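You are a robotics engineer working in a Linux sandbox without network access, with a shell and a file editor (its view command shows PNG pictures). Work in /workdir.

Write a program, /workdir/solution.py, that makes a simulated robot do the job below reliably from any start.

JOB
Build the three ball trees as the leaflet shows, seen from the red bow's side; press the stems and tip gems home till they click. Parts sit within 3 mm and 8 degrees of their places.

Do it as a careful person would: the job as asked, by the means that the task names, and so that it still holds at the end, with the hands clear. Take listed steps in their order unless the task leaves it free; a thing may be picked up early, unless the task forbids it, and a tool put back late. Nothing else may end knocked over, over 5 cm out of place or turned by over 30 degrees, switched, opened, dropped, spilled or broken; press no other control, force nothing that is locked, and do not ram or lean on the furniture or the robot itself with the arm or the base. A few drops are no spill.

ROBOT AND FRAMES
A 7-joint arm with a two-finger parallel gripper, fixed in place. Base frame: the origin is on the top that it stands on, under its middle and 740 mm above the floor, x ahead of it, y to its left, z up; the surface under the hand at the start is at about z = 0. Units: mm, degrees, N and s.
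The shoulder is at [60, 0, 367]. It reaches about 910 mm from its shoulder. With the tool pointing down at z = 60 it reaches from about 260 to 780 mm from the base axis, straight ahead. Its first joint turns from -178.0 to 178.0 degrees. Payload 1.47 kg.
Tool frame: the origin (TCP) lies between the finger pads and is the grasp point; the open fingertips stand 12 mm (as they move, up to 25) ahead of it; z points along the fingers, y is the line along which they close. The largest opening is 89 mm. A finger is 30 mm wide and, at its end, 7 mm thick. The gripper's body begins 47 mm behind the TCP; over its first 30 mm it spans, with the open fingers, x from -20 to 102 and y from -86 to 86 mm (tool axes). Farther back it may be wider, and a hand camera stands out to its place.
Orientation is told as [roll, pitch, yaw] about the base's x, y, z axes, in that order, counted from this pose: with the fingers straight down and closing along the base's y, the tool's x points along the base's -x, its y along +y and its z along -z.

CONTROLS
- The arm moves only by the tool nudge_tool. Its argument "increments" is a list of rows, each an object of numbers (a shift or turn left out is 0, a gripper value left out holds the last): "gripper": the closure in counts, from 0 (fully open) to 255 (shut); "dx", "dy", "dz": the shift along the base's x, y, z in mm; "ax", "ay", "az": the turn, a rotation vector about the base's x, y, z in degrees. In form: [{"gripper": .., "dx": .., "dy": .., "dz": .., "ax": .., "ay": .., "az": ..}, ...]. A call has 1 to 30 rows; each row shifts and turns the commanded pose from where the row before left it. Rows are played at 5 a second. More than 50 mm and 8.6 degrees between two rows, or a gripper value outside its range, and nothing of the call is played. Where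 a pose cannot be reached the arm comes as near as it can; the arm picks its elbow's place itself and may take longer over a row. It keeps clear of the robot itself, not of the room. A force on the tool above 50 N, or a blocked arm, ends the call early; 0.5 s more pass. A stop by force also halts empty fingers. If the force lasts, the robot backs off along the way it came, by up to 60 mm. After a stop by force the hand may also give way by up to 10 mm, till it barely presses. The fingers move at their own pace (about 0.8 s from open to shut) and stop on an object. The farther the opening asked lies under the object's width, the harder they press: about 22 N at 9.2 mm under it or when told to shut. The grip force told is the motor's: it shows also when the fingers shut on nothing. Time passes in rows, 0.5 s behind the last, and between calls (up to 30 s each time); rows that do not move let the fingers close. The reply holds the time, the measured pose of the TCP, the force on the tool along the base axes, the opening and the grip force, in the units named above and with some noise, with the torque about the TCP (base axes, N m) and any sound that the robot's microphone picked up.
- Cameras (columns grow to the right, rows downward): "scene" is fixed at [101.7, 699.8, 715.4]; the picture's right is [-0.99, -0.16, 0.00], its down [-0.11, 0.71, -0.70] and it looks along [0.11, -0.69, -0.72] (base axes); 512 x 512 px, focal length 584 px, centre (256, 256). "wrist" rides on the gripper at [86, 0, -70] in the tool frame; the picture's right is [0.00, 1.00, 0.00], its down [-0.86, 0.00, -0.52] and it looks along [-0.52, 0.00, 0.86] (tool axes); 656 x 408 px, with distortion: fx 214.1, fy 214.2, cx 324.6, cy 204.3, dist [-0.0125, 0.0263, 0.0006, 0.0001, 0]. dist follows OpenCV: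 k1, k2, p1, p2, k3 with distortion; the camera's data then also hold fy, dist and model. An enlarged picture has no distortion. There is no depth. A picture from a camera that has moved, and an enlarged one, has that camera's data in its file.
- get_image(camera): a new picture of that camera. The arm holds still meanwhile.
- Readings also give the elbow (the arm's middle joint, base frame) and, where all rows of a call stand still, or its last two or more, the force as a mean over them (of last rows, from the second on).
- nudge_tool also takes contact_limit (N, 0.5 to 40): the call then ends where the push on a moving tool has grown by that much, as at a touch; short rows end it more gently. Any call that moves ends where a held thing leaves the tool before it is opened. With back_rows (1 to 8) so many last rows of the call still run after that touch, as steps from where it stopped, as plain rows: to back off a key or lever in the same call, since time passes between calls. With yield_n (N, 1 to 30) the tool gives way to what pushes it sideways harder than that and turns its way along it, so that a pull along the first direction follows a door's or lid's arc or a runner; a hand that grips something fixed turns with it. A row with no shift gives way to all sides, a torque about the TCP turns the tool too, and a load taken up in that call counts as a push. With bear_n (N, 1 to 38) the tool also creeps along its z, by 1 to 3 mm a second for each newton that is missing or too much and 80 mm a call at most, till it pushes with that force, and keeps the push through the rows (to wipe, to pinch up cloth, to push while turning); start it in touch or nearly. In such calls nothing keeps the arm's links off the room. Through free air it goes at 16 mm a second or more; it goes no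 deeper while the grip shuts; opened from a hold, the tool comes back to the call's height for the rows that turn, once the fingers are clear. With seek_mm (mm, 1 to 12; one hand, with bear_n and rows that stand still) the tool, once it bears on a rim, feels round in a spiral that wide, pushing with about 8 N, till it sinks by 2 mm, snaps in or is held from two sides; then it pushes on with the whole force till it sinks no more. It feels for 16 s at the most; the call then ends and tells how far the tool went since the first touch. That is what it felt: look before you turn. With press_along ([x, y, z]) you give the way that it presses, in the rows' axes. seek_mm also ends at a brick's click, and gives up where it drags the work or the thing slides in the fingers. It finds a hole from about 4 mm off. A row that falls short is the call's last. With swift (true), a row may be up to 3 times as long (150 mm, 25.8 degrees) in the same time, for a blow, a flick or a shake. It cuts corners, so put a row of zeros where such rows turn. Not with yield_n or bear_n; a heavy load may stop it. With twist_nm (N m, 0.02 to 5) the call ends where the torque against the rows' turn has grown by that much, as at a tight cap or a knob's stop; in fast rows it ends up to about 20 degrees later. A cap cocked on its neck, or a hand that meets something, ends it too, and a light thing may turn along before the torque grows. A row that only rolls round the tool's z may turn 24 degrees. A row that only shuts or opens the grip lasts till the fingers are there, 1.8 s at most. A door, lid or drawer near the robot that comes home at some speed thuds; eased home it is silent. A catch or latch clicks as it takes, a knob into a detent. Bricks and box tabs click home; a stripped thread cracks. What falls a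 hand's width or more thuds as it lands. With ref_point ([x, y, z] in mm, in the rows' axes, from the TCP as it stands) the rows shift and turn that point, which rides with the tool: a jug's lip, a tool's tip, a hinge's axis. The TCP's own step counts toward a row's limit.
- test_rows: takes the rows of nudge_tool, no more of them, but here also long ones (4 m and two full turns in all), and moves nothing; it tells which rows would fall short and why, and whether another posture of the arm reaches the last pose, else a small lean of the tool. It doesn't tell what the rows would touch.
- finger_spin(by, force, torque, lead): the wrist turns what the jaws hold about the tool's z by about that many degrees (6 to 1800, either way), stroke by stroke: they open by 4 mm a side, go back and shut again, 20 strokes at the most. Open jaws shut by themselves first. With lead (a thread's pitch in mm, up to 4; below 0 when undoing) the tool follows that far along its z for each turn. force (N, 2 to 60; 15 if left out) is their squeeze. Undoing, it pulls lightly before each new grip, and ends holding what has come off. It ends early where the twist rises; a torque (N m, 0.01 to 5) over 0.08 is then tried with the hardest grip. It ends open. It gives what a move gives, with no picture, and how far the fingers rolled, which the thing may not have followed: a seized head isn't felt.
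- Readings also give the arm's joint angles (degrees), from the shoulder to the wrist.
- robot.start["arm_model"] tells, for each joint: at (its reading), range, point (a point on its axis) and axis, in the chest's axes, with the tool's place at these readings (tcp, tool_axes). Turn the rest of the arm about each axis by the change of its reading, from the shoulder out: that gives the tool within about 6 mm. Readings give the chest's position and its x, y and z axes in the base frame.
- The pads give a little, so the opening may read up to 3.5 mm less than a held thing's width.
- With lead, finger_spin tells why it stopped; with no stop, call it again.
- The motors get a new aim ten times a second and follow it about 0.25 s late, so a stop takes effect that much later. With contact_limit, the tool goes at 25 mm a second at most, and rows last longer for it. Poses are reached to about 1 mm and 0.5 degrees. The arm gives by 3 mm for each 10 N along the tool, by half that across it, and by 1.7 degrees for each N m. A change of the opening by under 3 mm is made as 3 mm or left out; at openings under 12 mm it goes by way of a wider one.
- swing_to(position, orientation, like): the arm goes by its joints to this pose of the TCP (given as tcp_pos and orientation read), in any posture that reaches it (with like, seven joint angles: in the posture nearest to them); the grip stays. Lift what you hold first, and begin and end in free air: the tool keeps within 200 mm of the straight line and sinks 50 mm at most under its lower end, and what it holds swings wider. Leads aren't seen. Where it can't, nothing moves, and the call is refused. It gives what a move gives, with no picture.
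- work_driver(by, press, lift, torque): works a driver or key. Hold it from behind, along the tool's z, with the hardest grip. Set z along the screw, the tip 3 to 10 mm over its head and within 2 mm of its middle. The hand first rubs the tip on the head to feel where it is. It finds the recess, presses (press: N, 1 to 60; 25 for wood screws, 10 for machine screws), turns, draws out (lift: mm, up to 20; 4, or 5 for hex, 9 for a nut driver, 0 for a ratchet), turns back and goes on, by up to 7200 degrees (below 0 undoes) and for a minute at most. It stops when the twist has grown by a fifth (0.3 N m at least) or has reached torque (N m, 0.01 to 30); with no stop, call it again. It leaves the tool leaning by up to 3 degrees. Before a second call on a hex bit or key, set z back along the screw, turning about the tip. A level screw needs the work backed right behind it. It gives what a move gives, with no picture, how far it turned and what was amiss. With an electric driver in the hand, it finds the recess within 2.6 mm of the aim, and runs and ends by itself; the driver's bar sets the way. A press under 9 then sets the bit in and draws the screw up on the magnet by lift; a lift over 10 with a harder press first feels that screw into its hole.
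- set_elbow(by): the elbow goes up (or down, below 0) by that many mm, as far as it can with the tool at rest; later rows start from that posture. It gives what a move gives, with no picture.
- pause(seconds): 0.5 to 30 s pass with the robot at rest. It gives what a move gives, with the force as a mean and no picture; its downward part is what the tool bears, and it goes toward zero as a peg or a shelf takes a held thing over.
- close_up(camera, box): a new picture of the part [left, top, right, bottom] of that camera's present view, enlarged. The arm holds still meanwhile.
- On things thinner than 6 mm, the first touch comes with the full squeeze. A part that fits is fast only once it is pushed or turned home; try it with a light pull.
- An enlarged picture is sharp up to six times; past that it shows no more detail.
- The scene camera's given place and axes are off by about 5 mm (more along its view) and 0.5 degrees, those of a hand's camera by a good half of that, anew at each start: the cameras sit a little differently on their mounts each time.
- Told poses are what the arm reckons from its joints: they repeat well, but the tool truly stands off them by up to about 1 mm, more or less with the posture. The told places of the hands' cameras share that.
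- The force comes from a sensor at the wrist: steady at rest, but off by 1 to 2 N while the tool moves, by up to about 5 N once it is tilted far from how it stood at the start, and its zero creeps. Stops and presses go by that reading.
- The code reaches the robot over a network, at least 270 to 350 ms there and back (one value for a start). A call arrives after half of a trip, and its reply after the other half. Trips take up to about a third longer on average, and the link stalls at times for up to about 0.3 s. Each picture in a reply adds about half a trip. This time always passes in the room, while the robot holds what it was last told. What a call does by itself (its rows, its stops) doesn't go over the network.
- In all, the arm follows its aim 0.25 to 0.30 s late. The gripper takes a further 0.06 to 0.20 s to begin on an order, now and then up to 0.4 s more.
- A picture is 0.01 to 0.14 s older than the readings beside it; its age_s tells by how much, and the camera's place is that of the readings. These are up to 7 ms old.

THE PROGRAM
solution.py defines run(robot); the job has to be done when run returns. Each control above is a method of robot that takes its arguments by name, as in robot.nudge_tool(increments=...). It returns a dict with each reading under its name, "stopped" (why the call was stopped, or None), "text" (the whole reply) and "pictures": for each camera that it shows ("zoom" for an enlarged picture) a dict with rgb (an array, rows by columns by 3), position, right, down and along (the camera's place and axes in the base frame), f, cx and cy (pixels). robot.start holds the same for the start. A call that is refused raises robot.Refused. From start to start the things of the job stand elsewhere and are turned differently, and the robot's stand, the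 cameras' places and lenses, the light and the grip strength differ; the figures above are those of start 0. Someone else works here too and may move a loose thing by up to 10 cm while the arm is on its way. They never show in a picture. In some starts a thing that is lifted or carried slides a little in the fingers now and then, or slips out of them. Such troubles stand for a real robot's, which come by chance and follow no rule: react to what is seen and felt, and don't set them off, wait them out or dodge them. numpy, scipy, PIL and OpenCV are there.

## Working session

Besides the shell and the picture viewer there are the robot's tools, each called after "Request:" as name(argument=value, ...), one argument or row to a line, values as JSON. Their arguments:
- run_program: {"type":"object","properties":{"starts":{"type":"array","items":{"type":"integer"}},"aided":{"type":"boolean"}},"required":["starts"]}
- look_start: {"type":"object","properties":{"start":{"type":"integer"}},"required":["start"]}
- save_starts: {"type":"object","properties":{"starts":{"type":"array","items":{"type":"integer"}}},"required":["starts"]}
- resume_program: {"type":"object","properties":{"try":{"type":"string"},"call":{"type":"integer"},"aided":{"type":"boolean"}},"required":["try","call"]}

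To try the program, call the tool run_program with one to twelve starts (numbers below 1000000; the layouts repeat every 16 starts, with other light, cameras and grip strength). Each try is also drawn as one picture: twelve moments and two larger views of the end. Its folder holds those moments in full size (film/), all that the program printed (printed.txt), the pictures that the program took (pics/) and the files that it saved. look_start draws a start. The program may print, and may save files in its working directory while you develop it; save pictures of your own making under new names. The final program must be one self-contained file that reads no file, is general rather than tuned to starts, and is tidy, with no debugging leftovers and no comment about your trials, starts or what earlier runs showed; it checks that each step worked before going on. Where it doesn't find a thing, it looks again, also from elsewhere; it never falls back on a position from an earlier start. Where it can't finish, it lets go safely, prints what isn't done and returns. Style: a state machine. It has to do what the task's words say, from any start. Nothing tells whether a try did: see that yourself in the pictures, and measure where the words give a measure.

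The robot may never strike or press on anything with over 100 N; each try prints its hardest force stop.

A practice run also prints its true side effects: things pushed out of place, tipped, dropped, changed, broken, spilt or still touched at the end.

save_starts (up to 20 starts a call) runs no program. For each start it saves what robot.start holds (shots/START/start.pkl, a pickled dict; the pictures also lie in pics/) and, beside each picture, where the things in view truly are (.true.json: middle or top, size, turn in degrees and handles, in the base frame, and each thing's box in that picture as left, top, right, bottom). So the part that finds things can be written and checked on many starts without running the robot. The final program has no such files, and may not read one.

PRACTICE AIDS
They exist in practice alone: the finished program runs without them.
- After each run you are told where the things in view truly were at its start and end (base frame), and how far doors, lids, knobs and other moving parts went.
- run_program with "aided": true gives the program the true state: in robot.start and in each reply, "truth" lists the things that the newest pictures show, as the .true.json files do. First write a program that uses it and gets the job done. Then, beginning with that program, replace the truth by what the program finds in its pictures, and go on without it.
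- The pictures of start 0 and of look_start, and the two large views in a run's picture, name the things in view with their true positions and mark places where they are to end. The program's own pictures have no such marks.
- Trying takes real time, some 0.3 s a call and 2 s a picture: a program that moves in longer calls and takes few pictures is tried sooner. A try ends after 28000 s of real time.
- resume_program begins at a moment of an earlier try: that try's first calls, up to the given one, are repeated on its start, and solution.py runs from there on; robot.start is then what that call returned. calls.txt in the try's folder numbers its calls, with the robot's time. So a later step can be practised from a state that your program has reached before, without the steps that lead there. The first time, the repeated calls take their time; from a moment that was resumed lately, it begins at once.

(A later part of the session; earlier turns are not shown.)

```bash
cd /workdir; cat src/60_survey.py src/70_parts.py
```

```text
# --------------------------------------------------------------------------
# Finding things in the pictures from above
# --------------------------------------------------------------------------

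# Colours as (middle, spread) of log red/green, log blue/green and log
# brightness, all counted from those of the bench's wood.
WOOD = ((0, 0, -0.1), (0.07, 0.08, 0.7))
GREY = ((-0.14, 0.26, 0), (0.06, 0.08, 0.45))
PAPER = ((-0.14, 0.24, 0.3), (0.06, 0.08, 0.35))
SLATE = ((-0.21, 0.35, -0.6), (0.06, 0.08, 0.35))
RED = ((0.6, 0.3, -0.6), (0.25, 0.15, 0.6))


def tones(log):
    return np.stack([log[..., 0] - log[..., 1], log[..., 2] - log[..., 1], log.mean(axis=-1)], -1)


def wood_tone(views):
    """The commonest warm colour in the pictures."""
    pixels = np.concatenate([tones(view.blurred(1.5)[::6, ::6]).reshape(-1, 3) for view in views])
    warmth = pixels[:, 0] - pixels[:, 1]
    low, high = np.percentile(warmth, (55, 95))
    return np.median(pixels[(warmth > low) & (warmth < high)], axis=0)


def likeness(tone, colour):
    middle, spread = colour
    return np.exp(-0.5 * (((tone - middle) / spread) ** 2).sum(axis=-1))


class Map:
    """Pictures laid onto level planes, on a grid in the base frame."""

    def __init__(self, views, wood, low, high, step):
        self.views, self.wood, self.step = views, wood, step
        self.grid = np.stack(np.meshgrid(*(np.arange(a, b, step) for a, b in zip(low, high)),
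                                         indexing='ij'), -1)
        self.planes = {}

    def plane(self, z):
        """For each picture: the plane's cells that it shows, their colours, and its weight there."""
        if z not in self.planes:
            points = self.points(z)
            self.planes[z] = []
            for view in self.views:
                uv = view.project(points)
                shown = view.inside(uv)
                shown[shown] = ~view.hidden(points[shown])
                tone = tones(sample(view.blurred(1), uv)[shown]) - self.wood
                trust = np.maximum(unit(view.eye.p - points[shown])[:, 2], 0) ** 12
                self.planes[z].append((shown, np.float32(tone), np.float32(trust)))
        return self.planes[z]

    def share(self, z, colour):
        """How much each cell of the plane looks like the colour."""
        total, weight = np.zeros((2, *self.grid.shape[:2]), np.float32)
        for shown, tone, trust in self.plane(z):
            total[shown] += likeness(tone, colour) * trust
            weight[shown] += trust
        return total / (weight + 1e-4)

    def change(self, z, earlier):
        """How unlike the plane is to the earlier pictures that were taken from the same places."""
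        points, total, count = self.points(z), 0, 0.5
        for view in self.views:
            old = min(earlier, key=lambda other: other.eye.gap(view.eye)[0])
            uv, old_uv = view.project(points), old.project(points)
            shown = view.inside(uv) & old.inside(old_uv)
            shown[shown] = ~(view.hidden(points[shown]) | old.hidden(points[shown]))
            step = sample(view.blurred(1), uv) - sample(old.blurred(1), old_uv)
            step -= np.median(step[shown], axis=0) if shown.any() else 0
            total += shown * np.minimum(np.linalg.norm(step, axis=-1) / 0.25, 1)
            count += shown
        return np.float32(total / count)

    def wooden(self, points):
        """How much the points look like wood, from the steepest view of them."""
        middle = points.mean(axis=0)
        view = max(self.views, key=lambda view: view.inside(view.project(points)).mean()
                   + unit(view.eye.p - middle)[2])
        tone = tones(sample(view.blurred(1), view.project(points)[None])) - self.wood
        return likeness(tone, WOOD).mean()

    def covers(self, point):
        inside = (point[:2] > self.grid[0, 0] + 15) & (point[:2] < self.grid[-1, -1] - 15)
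        return inside.all() and any(view.inside(view.project(point), 20) for view in self.views)

    def points(self, z):
        return np.dstack([self.grid, np.full(self.grid.shape[:2], float(z))])

    def peaks(self, score, apart, least):
        """The cells of the score's local maxima, best first."""
        top = ndimage.maximum_filter(score, 2 * round(apart / self.step) + 1)
        cells = np.argwhere((score == top) & (score > least))
        return sorted(map(tuple, cells), key=lambda cell: -score[cell])

    def search(self, terms, yaws, apart):
        """Poses, best first, at which a pattern fits.

        A term is a layer and the boxes (x0, x1, y0, y1, weight) over which it is averaged.
        """
        reach = max(math.hypot(max(map(abs, box[:2])), max(map(abs, box[2:4])))
                    for _, boxes in terms for box in boxes)
        steps = np.arange(-round(reach / self.step), round(reach / self.step) + 1) * self.step
        offsets = np.stack(np.meshgrid(steps, steps, indexing='ij'), -1)
        best, best_yaw = np.zeros((2, *self.grid.shape[:2]))
        for yaw in yaws:
            x, y = np.moveaxis(offsets @ about_z(yaw)[:2, :2], -1, 0)
            score = 0
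            for layer, boxes in terms:
                masks = [(x > x0) & (x < x1) & (y > y0) & (y < y1) for x0, x1, y0, y1, _ in boxes]
                pattern = sum(box[4] * mask / max(mask.sum(), 1) for box, mask in zip(boxes, masks))
                score += cv2.filter2D(layer, -1, np.float32(pattern),
                                      borderType=cv2.BORDER_CONSTANT)
            best_yaw[score > best] = yaw
            best = np.maximum(best, score)
        return [(best[cell], Pose([*self.grid[cell], 0], about_z(best_yaw[cell])))
                for cell in self.peaks(best, apart, 0.2)]


def border(x, y, width, weight):
    """Boxes for Map.search all round a rectangle of half sizes x and y."""
    return [(-x, x, y, y + width, weight / 4), (-x, x, -y - width, -y, weight / 4),
            (x, x + width, -y, y, weight / 4), (-x - width, -x, -y, y, weight / 4)]


PEGS = [(-60, 0), (25, 0), (-60, -85), (25, -85)]
RACK_HOLES = [(55, -85), (55, 0), (55, 85)]
LEVEL = (12, 12, 0.01, 0.01, 0.01, 4)
WIDE = (9, 6, 4, 2.5, 1.5)


def find_plinths(chart, floor=FLOOR):
    grey = chart.share(floor, GREY)
    terms = [(grey, [(-125, 125, -40, 40, 1)] + border(127, 42, 16, -1))]
    return [fit(PLINTH, pose.raised(floor), chart.views, WIDE, LEVEL)
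            for _, pose in chart.search(terms, np.arange(0, 180, 3), 60)[:3]]


def find_leaflet(chart):
    """The middle of the leaflet's bottom edge, y toward its back, or None."""
    paper = chart.share(10, PAPER) - chart.share(10, WOOD)
    boxes = [(-210, 210, 0, 24, 0.5), (-210, 210, -24, 0, -0.5), (-210, 210, 24, 140, 0.3),
             (-240, -214, 0, 30, -0.1), (214, 240, 0, 30, -0.1)]
    for _, pose in chart.search([(paper, boxes)], np.arange(0, 360, 3), 200)[:3]:
        if pose.R[:, 1] @ unit(pose.p) > 0.3:
            return fit(LEAFLET, pose, chart.views, (14, *WIDE), LEVEL)
    return None


def find_boards(chart, back):
    """The boards as (pose, whether it bears the rack), y toward their label walls at the back."""
    slate, wood = chart.share(8, SLATE), chart.share(8, WOOD)
    terms = [(slate - wood, [(-100, 100, -135, 135, 0.3)] + border(84, 119, 16, 0.4)
              + border(100, 135, 16, -0.4))]
    rack = [(55, y, 30) for y in range(-100, 101, 10)]
    boards = []
    for _, pose in chart.search(terms, np.arange(0, 180, 3), 150)[:2]:
        pose = fit(BOARD, pose, chart.views, WIDE, LEVEL)
        if pose.R[:, 1] @ back < 0:
            pose = pose.spun(180)
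        boards.append((pose, chart.wooden(pose.at(rack)) > 0.45))
    return boards


def bow_ahead(plinth, views, wood):
    """How much redder the plinth's -y side is than its +y side."""
    spots = np.array([[(x, 42, z) for x in range(-30, 31, 3)] for z in range(-30, -9, 3)], float)
    red = {1: 0.0, -1: 0.0}
    for view, side in itertools.product(views, red):
        if plinth.local(view.eye.p)[1] * side > 40:
            uv = view.project(plinth.at(spots * (1, side, 1)))
            share = likeness(tones(sample(view.image.log, uv)) - wood, RED) * view.inside(uv)
            red[side] = max(red[side], share.mean())
    return red[-1] - red[1]


# --------------------------------------------------------------------------
# The kinds of part, and how each lies
# --------------------------------------------------------------------------

def directions(step, half=False):
    """Evenly spread unit vectors about `step` degrees apart."""
    count = round(41253 / step ** 2)
    z = 1 - 2 * (np.arange(count) + 0.5) / count
    a = np.arange(count) * math.pi * (3 - math.sqrt(5))
    spread = np.c_[np.sqrt(1 - z * z) * np.cos(a), np.sqrt(1 - z * z) * np.sin(a), z]
    return spread[z > 0] if half else spread


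def axes_along(axes):
    """Rotation matrices that take z to each of the unit vectors."""
    return turn(unit(np.cross(UP, axes)) * np.degrees(np.arccos(axes[:, 2:])))


def blob_pattern(radius, step):
    """Weights that compare a disc with the ring around it."""
    cells = int((radius + 10) / step) + 1
    away = np.hypot(*np.mgrid[-cells:cells + 1, -cells:cells + 1]) * step
    inner, outer = away < radius, (away > radius + 3) & (away < radius + 10)
    return np.float32(inner / inner.sum() - outer / outer.sum())


def meeting_point(views, pixels, guess, spread):
    """The point nearest to the pixels' rays, drawn a little toward the guess."""
    H = np.diag(1 / np.array(spread, float) ** 2)
    g = H @ guess
    for view, uv in zip(views, pixels):
        ray = unit(view.eye.R @ np.r_[(uv - view.centre) / view.f, 1])
        across = np.eye(3) - np.outer(ray, ray)
        H, g = H + across, g + across @ view.eye.p
    return np.linalg.solve(H, g)


class Kind:
    """A part that stands along its z in the tree; its origin is in its middle.

    It is gripped at `grip_z` on that axis, with the fingertips reaching past
    that point by one of `bites` (the firmest first). To be moved out of a tight
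    spot, it may be gripped at any of `handles` on the axis. Once it is `guided`
    mm in or on, it finds the rest of its way alone.
    """

    spins, reversible, clicks = (0,), True, False
    grip_z, bites, handles = 0.0, (10, 7, 4.5), (0,)
    guided, swing_handicap = 16, 0.08

    def __init__(self, name, radius, height, colour, shape):
        self.name, self.radius, self.height = name, radius, height
        self.colour, self.shape = colour, shape
        self.bound = math.hypot(radius, height / 2)
        self.ends = np.array([(0, 0, -height / 2), (0, 0, height / 2)])

    def block(self, pose):
        return Block(pose, radius=self.bound)

    def spheres(self):
        return np.array([[0, 0, 0, self.bound]])

    def width(self, cosine):
        """How wide the part is in a direction that has this cosine with its axis."""
        across = math.sqrt(max(0, 1 - cosine ** 2))
        return min(abs(cosine) * self.height + across * 2 * self.radius, 2 * self.bound)

    def confirm(self, views, score, point):
        """A second opinion on a spot of the part's colour in pictures from afar."""
        return score, point

    def blob(self, view, wood, near, reach):
        """The pixel within `reach` mm of a point where the part's colour stands out most."""
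        facing = Pose(near, turn_onto(UP, unit(view.eye.p - near)))
        half = round(reach + self.radius + 10)
        share = likeness(tones(view.flattened(facing, (half, half), 1)) - wood, self.colour)
        score = cv2.matchTemplate(np.float32(share), blob_pattern(self.radius, 1), cv2.TM_CCORR)
        cell = np.array(np.unravel_index(score.argmax(), score.shape))[::-1]
        return view.project(facing.at([*(cell - (len(score) - 1) / 2), 0])), score.max()

    def shows(self, view, wood, near):
        return self.blob(view, wood, near, 16)[1] > 0.12

    def middle(self, views, wood, near, reach):
        pixels = [self.blob(view, wood, near, reach)[0] for view in views]
        return meeting_point(views, pixels, near, (50, 50, 6))

    def guesses(self, views, wood, rough):
        """The likeliest ways for the part to lie, by how its edges fall on the pictures'."""
        middle = self.middle(views, wood, rough.p, 14)
        tilts = axes_along(directions(11, self.reversible))
        turns = np.concatenate([tilts @ about_z(spin) for spin in self.spins])
        scores, pixels = zip(*(edge_scores(view, self.shape, middle, turns) for view in views))
        chosen, alike = [], min(2, len(self.spins))
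        for k in np.argsort(-sum(scores)):
            pose = Pose(meeting_point(views, [uv[k] for uv in pixels], middle, (9, 9, 9)), turns[k])
            if sum(self.askew(pose, other) < 20 for other in chosen) < alike:
                chosen.append(pose)
                if len(chosen) == 4 * alike:
                    break
        return chosen

    def slides(self, held, hinge):
        """How a held part may have sunk or swung between the fingers: (pose, handicap)."""
        grip = Pose(held.at((0, 0, self.grip_z)))
        return [(grip.raised(-sunk) @ Pose([0, 0, 0], turn(hinge * swing)) @ grip.inverse()
                 @ held.spun(spin), 0.05 * bool(sunk) + self.swing_handicap * bool(swing))
                for sunk in (0, 4, 8, 13) for swing in (0, -9, 9, -22, 22) for spin in self.spins]

    def support(self, pose, views):
        return agreement(self.shape, pose, views).mean()

    def askew(self, a, b):
        angle = angle_between(a.axis, b.axis)
        return min(angle, 180 - angle) if self.reversible else angle

    def locate(self, views, wood, rough):
        """The part's pose, how well the pictures bear it out, and its lead over any other."""
        poses = [fit(self.shape, guess, views) for guess in self.guesses(views, wood, rough)]
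        ranked = sorted(((self.support(pose, views), k) for k, pose in enumerate(poses)), reverse=True)
        support, best = ranked[0][0], poses[ranked[0][1]]
        rivals = [other for other, k in ranked if self.askew(best, poses[k]) > 8]
        return best, support, support - max(rivals, default=0)


def edge_scores(view, shape, middle, turns):
    """For each way of turning a shape near a point: how well it fits at best, and at which pixel."""
    facing = Pose(middle, turn_onto(UP, unit(view.eye.p - middle)))
    step, half, bins = 0.5, 26, 12
    flat = cv2.GaussianBlur(view.flattened(facing, (half, half), step / 2), (0, 0), 1.6)[::2, ::2]
    dy, dx = np.gradient(flat, axis=(0, 1))
    layers = []
    for a in np.arange(bins) * math.pi / bins:
        across, along = (np.linalg.norm(dx * math.cos(b) + dy * math.sin(b), axis=2)
                         for b in (a + math.pi / 2, a))
        clear = np.maximum(across - 1.5 * along, 0)
        layers.append(cv2.GaussianBlur(clear / (clear + 0.02), (0, 0), 1.6))
    local = facing.R.T @ turns
    eye = facing.local(view.eye.p)
    which, piece = np.nonzero(shape.showing(eye @ local)[0])
    points = np.einsum('nij,nj->ni', local[which], shape.point[piece])
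    tangents = np.einsum('nij,nj->ni', local[which, :2], shape.tangent[piece])
    cells = ((points[:, :2] / (1 - points[:, 2:] / eye[2]) + half) / step).round().astype(int)
    layer = (np.arctan2(tangents[:, 1], tangents[:, 0]) * bins / math.pi).round().astype(int) % bins
    lengths = np.linalg.norm(tangents, axis=1)
    width = len(flat)
    layers, index = np.ravel(layers), (layer * width + cells[:, 1]) * width + cells[:, 0]
    shifts = np.array([(x, y, 0) for x in range(-8, 9, 2) for y in range(-8, 9, 2) if x * x + y * y < 70])
    sums = np.array([np.bincount(which, layers[index + y * width + x] * lengths, len(turns))
                     for x, y, _ in shifts])
    return (sums.max(axis=0) / np.bincount(which, lengths, len(turns)),
            view.project(facing.at(shifts[sums.argmax(axis=0)] * step)))


class Ring(Kind):
    def __init__(self, name, height, colour):
        super().__init__(name, 12, height, colour, ring_edges(12, height, 6.6, 0.8))
        self.bites = np.array([1, 0.7, 0.45]) * (height / 2 - 2)


class Gem(Kind):
    spins, reversible, clicks = (0, 12, 24), False, True
    grip_z, bites = -3.0, (8, 6, 4)

    def __init__(self, name, colour):
        super().__init__(name, 12, 26, colour, gem_edges())
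        self.bound = 15


class Ball(Kind):
    bites, swing_handicap = (14, 10, 7), 0.16

    def __init__(self, name, radius, height, colour):
        super().__init__(name, radius, height, colour, ball_edges(radius, height, 6.6, 0.8))
        self.bound = radius
        self.sphere = BallEdges(rim(1, 0, UP, 1), radius, radius)
        self.mouths = Edges(rim(6.6, height / 2 - 0.8, UP) + rim(6.6, 0.8 - height / 2, -UP))

    def confirm(self, views, score, point):
        views = [view for view in views if view.inside(view.project(point), 25)]
        pose = fit(self.sphere, Pose(point), views, (6, 4, 2.5, 1.5), (8, 8, 8, 1, 1, 1))
        roundness = agreement(self.sphere, pose, views, 0.8).mean() if views else 0
        return score * (roundness > 0.48) * roundness, pose.p

    def middle(self, views, wood, near, reach):
        rough = Pose(super().middle(views, wood, near, reach))
        return fit(self.sphere, rough, views, (6, 4, 3, 2, 1.2, 0.7), (9, 9, 9, 1, 1, 1)).p

    def guesses(self, views, wood, rough):
        """Where the ball shows a dark spot of the bore's size."""
        middle = self.middle(views, wood, rough.p, 14)
        turns = axes_along(directions(4, True))
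        spots = [circle(r, self.height / 2 - 0.5, 12) for r in (3, 5.5, 8, 9)]
        scores = np.zeros(len(turns))
        for view, side in itertools.product(views, (1, -1)):
            points = middle + side * np.vstack(spots) @ turns.transpose(0, 2, 1)
            light = sample(view.blurred(1.5), view.project(points)).mean(axis=2)
            facing = (side * turns[:, :, 2] * unit(view.eye.p - points.mean(axis=1))).sum(axis=1)
            darker = np.percentile(light[:, 24:], 25, axis=1) - np.percentile(light[:, :24], 75, axis=1)
            scores += np.clip(darker, -0.15, 0.3) * np.clip(3 * facing - 0.5, 0, 1)
        chosen = []
        for k in np.argsort(-scores)[:200]:
            if len(chosen) < 3 and all(abs(turns[k][:, 2] @ R[:, 2]) < 0.96 for R in chosen):
                chosen.append(turns[k])
        return [Pose(middle, R) for R in chosen]

    def support(self, pose, views):
        return min(super().support(pose, views), agreement(self.mouths, pose, views).max())


class Stem(Kind):
    reversible, clicks = False, True
    bites = (22, 14, 8, 4.5, 3.2)
    guided, swing_handicap = 9, 0.15

    def __init__(self, name, length):
        super().__init__(name, 6, length, WOOD, stem_edges(length))
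        self.grip_z, self.handles = length / 2 - 22, (0, 15 - length / 2, length / 2 - 22)
        self.head = self.shape.between(length / 2 - 12, length)

    def block(self, pose):
        return Block(pose, (0, 0, self.height / 2 - 5), 6.5)

    def shows(self, view, wood, near):
        return True

    def guesses(self, views, wood, rough):
        """The shaft is fitted first, then the tip is looked for toward either end."""
        steps = range(-16, 17, 8)
        shaft, _ = best_fit(self.shape, [rough @ Pose([x, y, 0]) for x in steps for y in steps],
                            views, WIDE)
        slid = [fit(self.shape, shaft @ Pose([0, 0, z], side), views)
                for side in (np.eye(3), FLIP) for z in range(-30, 31, 5)]
        return [max(slid, key=lambda pose: self.support(pose, views)
                    + agreement(self.head, pose, views).mean())]

    def standing_on(self, feet, views):
        """The stem's pose, if it stands in one of the rack's holes."""
        bare = self.shape.between(22 - self.height / 2, self.height)
        poses = [fit(bare, Pose(foot - self.ends[0]), views, spread=(4, 4, 0.3, 2, 2, 0.01))
                 for foot in feet]
        shares = [agreement(self.head, pose, views).mean() for pose in poses]
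        return poses[np.argmax(shares)] if max(shares) > 0.3 else None

    def spheres(self):
        return np.array([(0, 0, z, 6) for z in np.linspace(-1, 1, 12) * (self.height / 2 - 6)])


SHORT, MEDIUM, TALL = Stem('short stem', 90), Stem('medium stem', 114), Stem('tall stem', 152)
SLEEVE = Ring('trunk sleeve', 24, ((0.085, 0.1, -1.15), (0.055, 0.08, 0.75)))
BEAD = Ring('spacer bead', 13, ((0.06, -0.45, -0.3), (0.1, 0.18, 0.6)))
SILVER = Ball('silver ball', 26, 48, ((-0.14, 0.26, -0.1), (0.06, 0.08, 0.35)))
WHITE = Ball('white ball', 21, 37, ((-0.14, 0.24, 0.3), (0.06, 0.08, 0.3)))
PINK = Gem('pink gem', ((0.54, 0.58, -0.2), (0.2, 0.18, 0.6)))
TEAL = Gem('teal gem', ((-1.0, 0.25, -0.5), (0.35, 0.18, 0.6)))
PURPLE = Gem('purple gem', ((0.19, 0.9, -0.4), (0.13, 0.25, 0.6)))
```

```bash
cd /workdir; cat src/75_scene.py src/80_plan.py
```

```text
# --------------------------------------------------------------------------
# What is known of the bench
# --------------------------------------------------------------------------

# The leaflet's trees from left to right, seen from the bow's side, and its steps.
LEAFLET_TREES = ((SHORT, SLEEVE, WHITE, PINK),
                 (TALL, SLEEVE, SILVER, BEAD, WHITE, TEAL),
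                 (MEDIUM, SLEEVE, SILVER, BEAD, PURPLE))
LEAFLET_STEPS = (SHORT, MEDIUM, TALL, SLEEVE, SILVER, BEAD, WHITE, PINK, PURPLE, TEAL)
STEM_DEPTH = 20.0
TIP = 10.0
SOCKET = 8.5


class Part:
    """A loose part; `views` are the close pictures that its pose rests on."""

    def __init__(self, kind, pose, views=(), likelihood=1.0):
        self.kind, self.pose, self.views, self.likelihood = kind, pose, list(views), likelihood


class Tree:
    """One tree: what it is to be made of, and how many of these parts are in place."""

    def __init__(self, name, hole, kinds):
        self.name, self.hole, self.kinds = name, hole, kinds
        self.built, self.abandoned = 0, False
        self.stem = kinds[0]
        self.top = self.stem.height - STEM_DEPTH

    def level(self, index):
        """The height of a part's middle over the plinth's floor."""
        kind = self.kinds[index]
        if index == 0:
            return kind.height / 2 - STEM_DEPTH
        return kind.height / 2 + (self.top - SOCKET if kind.clicks else self.stack(index))

    def stack(self, count):
        """How high the threaded parts reach among the first so many."""
        return sum(kind.height for kind in self.kinds[1:count])

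    def at(self, plinth, level):
        return plinth @ Pose(self.hole + UP * level)

    def mouth(self):
        """The level at which the next part meets the hole or the stem's tip."""
        return (self.top if self.built else 0) + self.kinds[self.built].height / 2

    def target(self, plinth):
        """Points round the hole or the stem's tip."""
        if not self.built:
            return self.at(plinth, 0).at(circle(9, 0, 8))
        return self.at(plinth, self.top).at(np.vstack([circle(6, 0, 6), circle(6, -TIP, 6)]))

    def sight(self, plinth, view):
        """Corrects the tree's place by a close picture of its target; False if that isn't seen."""
        foot, stem = self.at(plinth, 0), self.at(plinth, self.level(0))
        if self.built:
            bare = max(self.stack(self.built), self.top - 30) - self.level(0)
            guesses = [stem.shifted(by) for by in (UP * 0, *circle(3, 0, 5))]
            seen, support = best_fit(self.stem.shape.between(bare, self.top), guesses, [view],
                                     spread=(3, 3, 0.05, 0.01, 0.01, 0.01))
            place = seen.p if support > 0.35 else None
        else:
            uv = find_hole(view, foot, 5)
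            place = None if uv is None else meeting_point([view], [uv], foot.p, (30, 30, 0.01))
        if place is not None:
            self.hole = plinth.local(place) * (1, 1, 0)
        return place is not None

    def bears(self, plinth, views):
        """Whether the pictures show the topmost part in its place."""
        kind, seat = self.kinds[self.built - 1], self.at(plinth, self.level(self.built - 1))
        shape = kind.shape if self.built > 1 else kind.shape.between(self.top - 40 - self.level(0), self.top)
        seen, support = best_fit(shape, [seat.spun(spin) for spin in kind.spins], views,
                                 (3, 2, 1.2, 0.7, 0.5), spread=(2, 2, 2, 2, 2, 20))
        return support > (0.55 if len(views) == 1 else 0.45) and seen.gap(seat)[0] < 3

    def blocks(self, plinth):
        blocks = []
        for index in range(self.built):
            kind, pose = self.kinds[index], self.at(plinth, self.level(index))
            if isinstance(kind, Ring):
                blocks += [Block(pose.spun(a), (10.4, 6, kind.height / 2)) for a in (0, 60, 120)]
            elif isinstance(kind, Ball):
                blocks.append(Block(pose.raised(kind.height / 2 - kind.radius), radius=kind.radius))
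            else:
                blocks.append(kind.block(pose))
        return blocks


class Scene:
    def __init__(self):
        self.plinth = self.leaflet = self.wood = None
        self.boards, self.parts = [], []
        self.letdowns = collections.defaultdict(list)
        self.trees = [Tree(name, hole, kinds) for name, hole, kinds
                      in zip(('left', 'middle', 'right'), HOLES, LEAFLET_TREES)]

    @property
    def table(self):
        return self.plinth.p[2] - 42

    @property
    def back(self):
        """The direction toward the back of the bench."""
        return vec(1, 0, 0) if self.leaflet is None else self.leaflet.R[:, 1]

    def put_plinth(self, plinth):
        self.plinth = plinth
        for tree, hole in zip(self.trees, HOLES):
            tree.hole = hole

    def next_step(self):
        """The tree to work on and the kind of part that it needs, or None when all stand."""
        steps = [(tree, tree.kinds[tree.built]) for tree in self.trees
                 if tree.built < len(tree.kinds) and not tree.abandoned]
        return min(steps, key=lambda step: LEAFLET_STEPS.index(step[1]), default=None)

    def wanted(self, kind):
        return sum(tree.kinds[tree.built:].count(kind) for tree in self.trees)

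    def floors(self):
        """The level faces that the fingertips may come close to."""
        blocks = [Block(TABLE.pose.raised(self.table), TABLE.half),
                  box_in(self.plinth, (-126, -47, -42), (126, 41, 2.5))]
        return blocks + [box_in(board, (-102, -137, 0), (102, 137, self.table + 8))
                         for board, _ in self.boards]

    def furniture(self):
        """The leaflet, the room behind it, and what stands fixed on the boards."""
        blocks = []
        if self.leaflet is not None:
            blocks += [box_in(self.leaflet @ Pose([0, 0, 0], turn([62, 0, 0])),
                              (-212, -4, -90), (212, 300, 4)),
                       box_in(self.leaflet, (-212, 135, 0), (212, 300, 265))]
        for board, has_rack in self.boards:
            blocks.append(box_in(board, (-101, 128, 0), (101, 136, 37)))
            if has_rack:
                blocks += [box_in(board, (39, -106, 0), (71, 106, 32)),
                           box_in(board, (-1500, 240, 370), (1500, 600, 1200)),
                           box_in(board, (-1500, 320, 0), (1500, 600, 1200))]
            else:
                blocks += [box_in(board, (x, y, 0), (x, y, 17), 6) for x, y in PEGS]
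        return blocks

    def standing(self, but=None):
        return [block for tree in self.trees if tree is not but
                for block in tree.blocks(self.plinth)]

    def obstacles(self, without=()):
        loose = [part.kind.block(part.pose) for part in self.parts if part not in without
                 and (part.views or not isinstance(part.kind, Stem))]
        return self.furniture() + self.standing() + loose

    def free_spots(self):
        """Places on the boards with room round them, best first."""
        spots = np.array([board.at((x, y, self.table + 8)) for board, _ in self.boards
                          for x in range(-75, 76, 25) for y in range(-100, 101, 25)]).reshape(-1, 3)
        room = clearance(np.c_[spots + UP * 12, np.zeros(len(spots))][:, None], self.obstacles())
        awkward = np.abs(np.linalg.norm(spots, axis=1) - 480) / 6 - np.minimum(room, 80)
        chosen = []
        for k in np.argsort(awkward):
            if room[k] > 35 and all(np.linalg.norm(spots[k] - other) > 60 for other in chosen):
                chosen.append(spots[k])
        return chosen

    def spot(self, kind, chart):
        """The loose parts of this kind that the pictures show, best first."""
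        found = []
        for floor in (4, 42):
            z = floor + (22 if isinstance(kind, Ball) else 11)
            points = chart.points(z)
            score = cv2.filter2D(chart.share(z, kind.colour), -1, blob_pattern(kind.radius, chart.step))
            on_plinth = (np.abs(self.plinth.local(points)[..., :2]) < (125, 40)).all(axis=-1)
            score[on_plinth != (floor == 42)] = 0
            if self.leaflet is not None:
                x, y, _ = np.moveaxis(self.leaflet.local(points), -1, 0)
                score[(y > 130) | ((np.abs(x) < 212) & (y > 0))] = 0
            for cell in chart.peaks(score, 16, 0.15)[:8]:
                found.append((score[cell], points[cell]))
        found = [kind.confirm(chart.views, score, point) for score, point in found
                 if not near(self.standing() + STAND[1:], [point], 6)]
        return sorted((Part(kind, Pose(point), likelihood=score) for score, point in found
                       if score > 0.15), key=self.rank)

    def rack_feet(self):
        return [board.at((x, y, self.table + 8)) for board, has_rack in self.boards if has_rack
                for x, y in RACK_HOLES]

    def spot_stem(self, kind, chart, earlier):
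        """Lists where a stem may have come to stand or lie since the earlier pictures."""
        racked = [Block(Pose(foot + UP * stem.height / 2), (0, 0, stem.height / 2), 10)
                  for foot, stem in zip(self.rack_feet(), (SHORT, TALL, MEDIUM))]
        earlier, half = [view.behind(racked) for view in earlier], kind.height / 2
        levels = [chart.change(z, earlier) for z in np.linspace(10, kind.height - 5, 5)]
        shapes = ((np.mean(levels, axis=0), 7, 7, [0], Pose([0, 0, half + 4])),
                  *((chart.change(z, earlier), half, 12, range(0, 180, 4),
                     Pose([0, 0, z], turn([0, 90, 0]))) for z in (10, 48)))
        self.parts = [part for part in self.parts if part.kind is not kind]
        for layer, x, y, yaws, attitude in shapes:
            boxes = [(-x, x, -y, y, 1)] + border(x + 10, y + 10, 12, -1)
            found = [Part(kind, pose @ attitude, likelihood=score)
                     for score, pose in chart.search([(layer, boxes)], yaws, 30)]
            self.parts += [part for part in found
                           if not near(self.standing() + STAND, [part.pose.p], 6)][:1]

    def doubts(self, part):
        """How often a part was looked for in vain, or could not be gripped, where it is listed."""
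        return sum(np.linalg.norm(part.pose.p - place) < 16 for place in self.letdowns[part.kind])

    def rank(self, part):
        return -part.likelihood * 0.4 ** self.doubts(part)

    def best(self, kind):
        """The loose part of this kind that is most worth a try, or None."""
        parts = [part for part in self.parts if part.kind is kind and self.doubts(part) < 2]
        return min(parts, key=self.rank, default=None)

    def take_stock(self, kind, chart):
        """Lists the loose parts of one kind in the chart's area anew."""
        self.parts = [part for part in self.parts
                      if part.kind is not kind or not chart.covers(part.pose.p)]
        self.parts += [part for part in self.spot(kind, chart) if all(
            part.pose.gap(other.pose)[0] > 16 for other in self.parts)][:self.wanted(kind) + 1]
# --------------------------------------------------------------------------
# Planning where to look from, how to grip and how to put on
# --------------------------------------------------------------------------

WRIST = np.array([(0, 0, -150, 45), (0, 0, -200, 50), (0, 0, -250, 50.0)])
APPROACH = 55.0
RELEASE = 12.0
PRESS_LEANS = (0, -10, 10, -20, 20, -30, 30)


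def padded(opening):
    """The hand and wrist, with some room to spare round all but the fingers."""
    spheres = np.vstack([hand_spheres(opening), WRIST])
    spheres[spheres[:, 3] > 8, 3] += 3
    return spheres


def room_at(poses, spheres, blocks):
    """For each pose of the spheres, their least gap to the blocks."""
    gaps = [np.zeros(0)]
    for k in range(0, len(poses), 500):
        p, R = (np.array(a) for a in zip(*((pose.p, pose.R) for pose in poses[k:k + 500])))
        centres = spheres[:, :3] @ R.transpose(0, 2, 1) + p[:, None]
        radii = np.broadcast_to(spheres[:, 3], centres.shape[:2])
        gaps.append(clearance(np.dstack([centres, radii]), blocks))
    return np.concatenate(gaps)


def upright(kind, hold):
    """The hold, with a reversible part's z toward the back of the hand."""
    if kind.reversible and hold.axis @ vec(0.5, 0, -0.87) < 0:
        return hold @ Pose([0, 0, 0], FLIP)
    return hold


class Way:
    """A way down to the pose `goal`, begun from the posture `top` at cruising height.

    A way to a grip leads through the pose `gate`; a part that is put on has
    `drop` mm left to slide.
    """

    def __init__(self, cost, goal, top, gate=None, drop=0.0):
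        self.cost, self.goal, self.top, self.gate, self.drop = cost, goal, top, gate, drop


class Planner:
    def __init__(self, arm, camera, scene):
        self.arm, self.chain, self.camera, self.scene = arm, arm.chain, camera, scene

    def viewpoints(self, point, earlier, zenith, spread_bearings):
        """Postures to look at a point from, best first; new directions count as better."""
        camera, hand = self.camera, self.arm.hand()
        blocks = [b for b in self.scene.obstacles() + STAND if b.distance(point) > 0]
        poses, costs = [], []
        for bearing, lean, pixel in itertools.product(
                range(0, 360, 30), (-10, 10, 30), ((0, -0.2), (0, -0.6), (-0.5, -0.25), (0.5, -0.25))):
            tool = Pose([0, 0, 0], tool_axes(bearing, lean))
            eye = self.arm.cruise_pose(tool, hand).raised(12) @ camera.mount
            back = -unit(eye.R @ vec(*pixel, 1))
            if back[2] < 0.5:
                continue
            eye = Pose(point + back * (eye.p[2] - point[2]) / back[2], eye.R)
            cost = ((angle_between(back, UP) - zenith) / 20) ** 2
            cost += 4 * any(b.hides(eye.p, point + circle(9, 0, 6)).any() for b in blocks)
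            for view in earlier:
                cost += 5 * math.exp(-(angle_between(back, view.eye.p - point) / 35) ** 2)
                cost += 2 * spread_bearings * math.exp(-(eye.gap(view.eye)[1] / 60) ** 2)
            poses.append(eye @ camera.mount.inverse())
            costs.append(cost)
        best = np.argsort(costs)[:70]
        which, q = self.chain.postures([poses[k] for k in best], flipped=False)
        for k in np.argsort(self.arm.effort(q) + np.array(costs)[best][which]):
            if self.arm.free(q[k:k + 1], hand, blocks, 15):
                yield q[k]

    def way_up(self, q, poses, hand, blocks):
        """The postures from q through the poses, if the arm's limbs stay clear."""
        path = q[None]
        for start, end in zip(poses, poses[1:]):
            more = self.chain.follow(path[-1], start, end)
            if more is None:
                return None
            path = np.vstack([path, more[1:]])
        spheres = self.chain.spheres(path, hand)
        clear = (clearance(spheres[:, :6], blocks + STAND).min() > 8
                 and clearance(spheres[:, 5:], [COLUMN]).min() > 5)
        return path if clear else None

    def attitudes(self, part, anyhow, opening, shunned):
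        """Ways to have a part between the fingers: (cost, tool, attitude of the hand).

        The fingers close across the part's axis, or `anyhow` level, on any of its handles.
        """
        kind, frame = part.kind, part.pose
        if anyhow or not isinstance(kind, Gem):
            slope = heading(frame.axis) if abs(frame.axis[2]) < 0.999 else 0
            frame = Pose(frame.p, turn_onto(UP, UP if anyhow else frame.axis)).spun(slope)
        grips = part.pose.at([(0, 0, z) for z in (kind.handles if anyhow else [kind.grip_z])])
        reach = finger_reach(2 * kind.radius)
        sides = [np.eye(3), FLIP][:1 + kind.reversible]
        leans = range(-40, 101 if kind.reversible else 181, 10)
        for side, spin, lean in itertools.product(sides, range(0, 360, 18), leans):
            R = frame.R @ side @ tool_axes(spin, lean)
            slant, roll = angle_between(R[:, 2], -UP), abs(90 - angle_between(R[:, 1], UP))
            width = kind.width(R[:, 1] @ part.pose.axis)
            if slant > 62 or roll > 40 or width > opening - 5:
                continue
            cost = (slant / 35) ** 2 + (roll / 20) ** 2 + (lean / (100 if lean > 0 else 35)) ** 2
            cost += 0.6 * (slant > 5 and lean != 0) + 0.3 * max(width - 2 * kind.radius, 0)
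            cost += 0.3 * (isinstance(kind, Gem) and spin % 36 != 0)
            cost += sum(2 * (tool.gap(Pose(tool.p, R))[1] < 25) for tool in shunned)
            for grip, across, bite in itertools.product(grips, (0, -4, 4, -8, 8), kind.bites):
                yield (cost + (across / 9) ** 2 + 1.5 * (1 - bite / kind.bites[0]) ** 2,
                       Pose(grip - R @ vec(across, 0, reach - bite), R), (spin, lean, side[2, 2]))

    def grips(self, part, anyhow, opening, shunned, blocks):
        """The best grip for each attitude of the hand that has room: (cost, hold, tool, gate)."""
        found, frame = list(self.attitudes(part, anyhow, opening, shunned)), part.pose
        floors = near(self.scene.floors(), [frame.p], 350)
        others = near(blocks + STAND, [frame.p, frame.p + UP * 200], 350)
        hand = np.vstack([padded(opening), finger_spheres(2 * part.kind.radius)])
        over_floor = room_at([tool for _, tool, _ in found], hand, floors)
        fits = np.flatnonzero(over_floor > 0.8)
        room = room_at([found[k][1] for k in fits], hand, others)
        costs = (np.array([found[k][0] for k in fits]) + 3 * np.maximum(0, 1 - room / 9) ** 2
                 + 5 * np.maximum(0, 1.8 - over_floor[fits]))
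        taken = set()
        for k in np.argsort(costs):
            _, tool, attitude = found[fits[k]]
            if room[k] > 1 and attitude not in taken:
                out = unit(UP - tool.R[2, 1] * tool.R[:, 1])
                gate = tool.shifted(out * APPROACH)
                way = [tool.shifted(out * d) for d in range(6, 55, 6)]
                way += [start.raised(d) for start in (tool, gate) for d in range(8, 200, 12)]
                if room_at(way, padded(opening), others).min() > 1:
                    taken.add(attitude)
                    yield costs[k], upright(part.kind, tool.inverse() @ frame), tool, gate

    def pick(self, part, anyhow, use, shunned, blocks):
        """The best way to grip a part among the blocks: (way, hold, opening), or None.

        `use` gives the ways to go on with a hold. Poses like the `shunned` ones count as worse.
        """
        best, uses = None, {}
        for spare, extra in ((16, 0), (9, 1.5)):
            opening = 2 * part.kind.radius + spare
            grips = list(itertools.islice(self.grips(part, anyhow, opening, shunned, blocks), 90))
            which, q = self.chain.postures([tool for _, _, tool, _ in grips])
            costs = np.array([grips[k][0] for k in which]) + self.chain.awkwardness(q) + extra
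            for k in np.argsort(costs):
                if best is not None and costs[k] > best[0].cost - 0.3:
                    break
                _, hold, tool, gate = grips[which[k]]
                key = tuple(np.r_[hold.axis * 20, hold.p / 2].round())
                if key not in uses:
                    uses[key] = next((way.cost for way in use(hold)), math.inf)
                cost = costs[k] + uses[key]
                if cost < (math.inf if best is None else best[0].cost):
                    top = self.way_in(q[k], tool, gate, hand_spheres(opening),
                                      placed(part.kind.spheres(), hold), blocks)
                    best = best if top is None else (Way(cost, tool, top, gate), hold, opening)
            if best is not None and best[0].cost < 5:
                break
        return best

    def way_in(self, q, tool, gate, hand, load, blocks):
        """The posture at cruising height from which a grip can be reached and left, or None."""
        solid = blocks + self.scene.floors()
        down = self.way_up(q, [tool, gate, self.arm.cruise_pose(gate, hand)], hand, solid)
        lifted = self.arm.cruise_pose(tool, np.vstack([hand, load]))
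        if down is None or self.way_up(q, [tool, lifted], hand, solid) is None \
                or self.arm.route(down[-1], blocks) is None:
            return None
        return down[-1]

    def descents(self, load, opening, hold, seat, highest, margin):
        """Ways to bring the point `hold` of the hand down with its z upward, best first.

        It is to come as near to `seat` as there is room for, and to within `highest` mm of it.
        """
        blocks = self.scene.obstacles() + STAND
        around, floors = near(blocks, [seat, seat + UP * 200], 350), self.scene.floors()
        hand = padded(opening)
        heights = np.r_[0:highest + 0.1:3, highest + 4:220:8]
        options = []
        for bearing in range(0, 360, 15):
            tool = Pose(seat, about_z(bearing) @ turn_onto(hold.axis, UP)) @ Pose(-hold.p)
            spheres = placed(hand, tool) + heights[:, None, None] * (0, 0, 1, 0)
            room = clearance(spheres, around)
            tight = (clearance(spheres, floors) < 0.6 * margin) | (room < margin)
            lowest = np.flatnonzero(np.r_[True, tight]).max()
            if lowest < len(heights) and heights[lowest] <= highest:
                drop = heights[lowest]
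                options.append(((drop / 40) ** 2 + 2 * max(0, 1 - room[lowest:].min() / 5) ** 2,
                                tool.raised(drop), drop))
        which, q = self.chain.postures([tool for _, tool, _ in options])
        costs = np.array([options[k][0] for k in which]) + self.chain.awkwardness(q)
        loaded = np.vstack([hand, load])
        for k in np.argsort(costs + self.arm.effort(q) / 5):
            _, tool, drop = options[which[k]]
            top = self.arm.cruise_pose(tool, loaded)
            path = self.way_up(q[k], [tool, top], hand, blocks + floors)
            if path is not None:
                cost = costs[k] + self.chain.awkwardness(path).max() / 2
                yield Way(cost, tool, path[-1], drop=drop)

    def onto_tree(self, tree, hold, margin=2.5):
        """Ways to put a held part in its place; one that is threaded may slide the rest."""
        kind, level = tree.kinds[tree.built], tree.level(tree.built)
        threaded = tree.top - TIP - 14 + kind.height / 2
        highest = 0 if kind.clicks else max(3, threaded - level)
        seat = tree.at(self.scene.plinth, level).p
        return self.descents(placed(kind.spheres(), hold), 2 * kind.radius + RELEASE, hold, seat,
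                             highest, margin)

    def presses(self, tree, edge):
        """Ways to bring the shut fingertips onto the top of a tree.

        Where the hand has to lean, it bears on the top's middle with its lower
        edge, which is taken to lie `edge` mm from its axis.
        """
        kind = tree.kinds[tree.built - 1]
        top = tree.at(self.scene.plinth, tree.level(tree.built - 1) + kind.height / 2 + 1.5).p
        for lean in PRESS_LEANS:
            tip = Pose([-edge * np.sign(lean), 0, finger_reach(0)], tool_axes(0, lean).T)
            yield from self.descents(np.zeros((0, 4)), 0, tip, top, 0, -3)

    def onto_board(self, kind, hold, margin=2.5):
        """Ways to set a held part down on a free spot: standing if it can be, else lying.

        A part that isn't square between the pads is set down as it comes.
        """
        lying = unit(np.cross(hold.axis, np.cross(hold.axis, vec(-0.05, 0, 1))))
        rests = ((hold, kind.height / 2, 0), (Pose(hold.p, turn_onto(UP, lying)), kind.radius, 5))
        if abs(hold.axis[1]) > 0.1:
            rests = [(Pose(hold.p, FLIP), kind.width(hold.axis[2]) / 2, 0)]
        blocks, load = self.scene.obstacles(), placed(kind.spheres(), hold)
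        for (rest, height, extra), spot in itertools.product(rests, self.scene.free_spots()[:5]):
            for way in self.descents(load, 2 * kind.radius + RELEASE, rest, spot + UP * height, 3,
                                     margin):
                if clearance(placed(load, way.goal), blocks) > 15:
                    yield Way(way.cost + extra, way.goal, way.top)

    def peephole(self, above, kind, hold, target):
        """A pose near `above` from which the held part leaves the target points in sight."""
        blocks = self.scene.obstacles() + self.scene.floors() + STAND
        hand = np.vstack([padded(self.arm.opening), placed(kind.spheres(), hold)])
        ahead = unit(np.cross(above.R[:, 1], UP))
        shifts = [ahead * x + above.R[:, 1] * y + UP * z for x in range(-60, 76, 15)
                  for y in (0, -20, 20, -40, 40) for z in (0, 12, 25, 45)]
        for shift in sorted(shifts, key=np.linalg.norm):
            pose = above.shifted(shift)
            eye, uv = (pose @ self.camera.mount).p, self.camera.pixels(pose, target)
            screens = [kind.block(pose @ hold)] + finger_blocks(pose, self.arm.opening)
            if (np.abs(uv - self.camera.centre) > (280, 180)).any() \
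                    or any(block.hides(eye, target).any() for block in screens):
                continue
            way = [above.raised(shift[2]).toward(pose, share) for share in (0.25, 0.5, 0.75, 1)]
            if room_at(way, hand, blocks).min() > 2 \
                    and self.way_up(self.arm.q, [self.arm.pose, pose], hand, blocks) is not None:
                return pose
        return above
```

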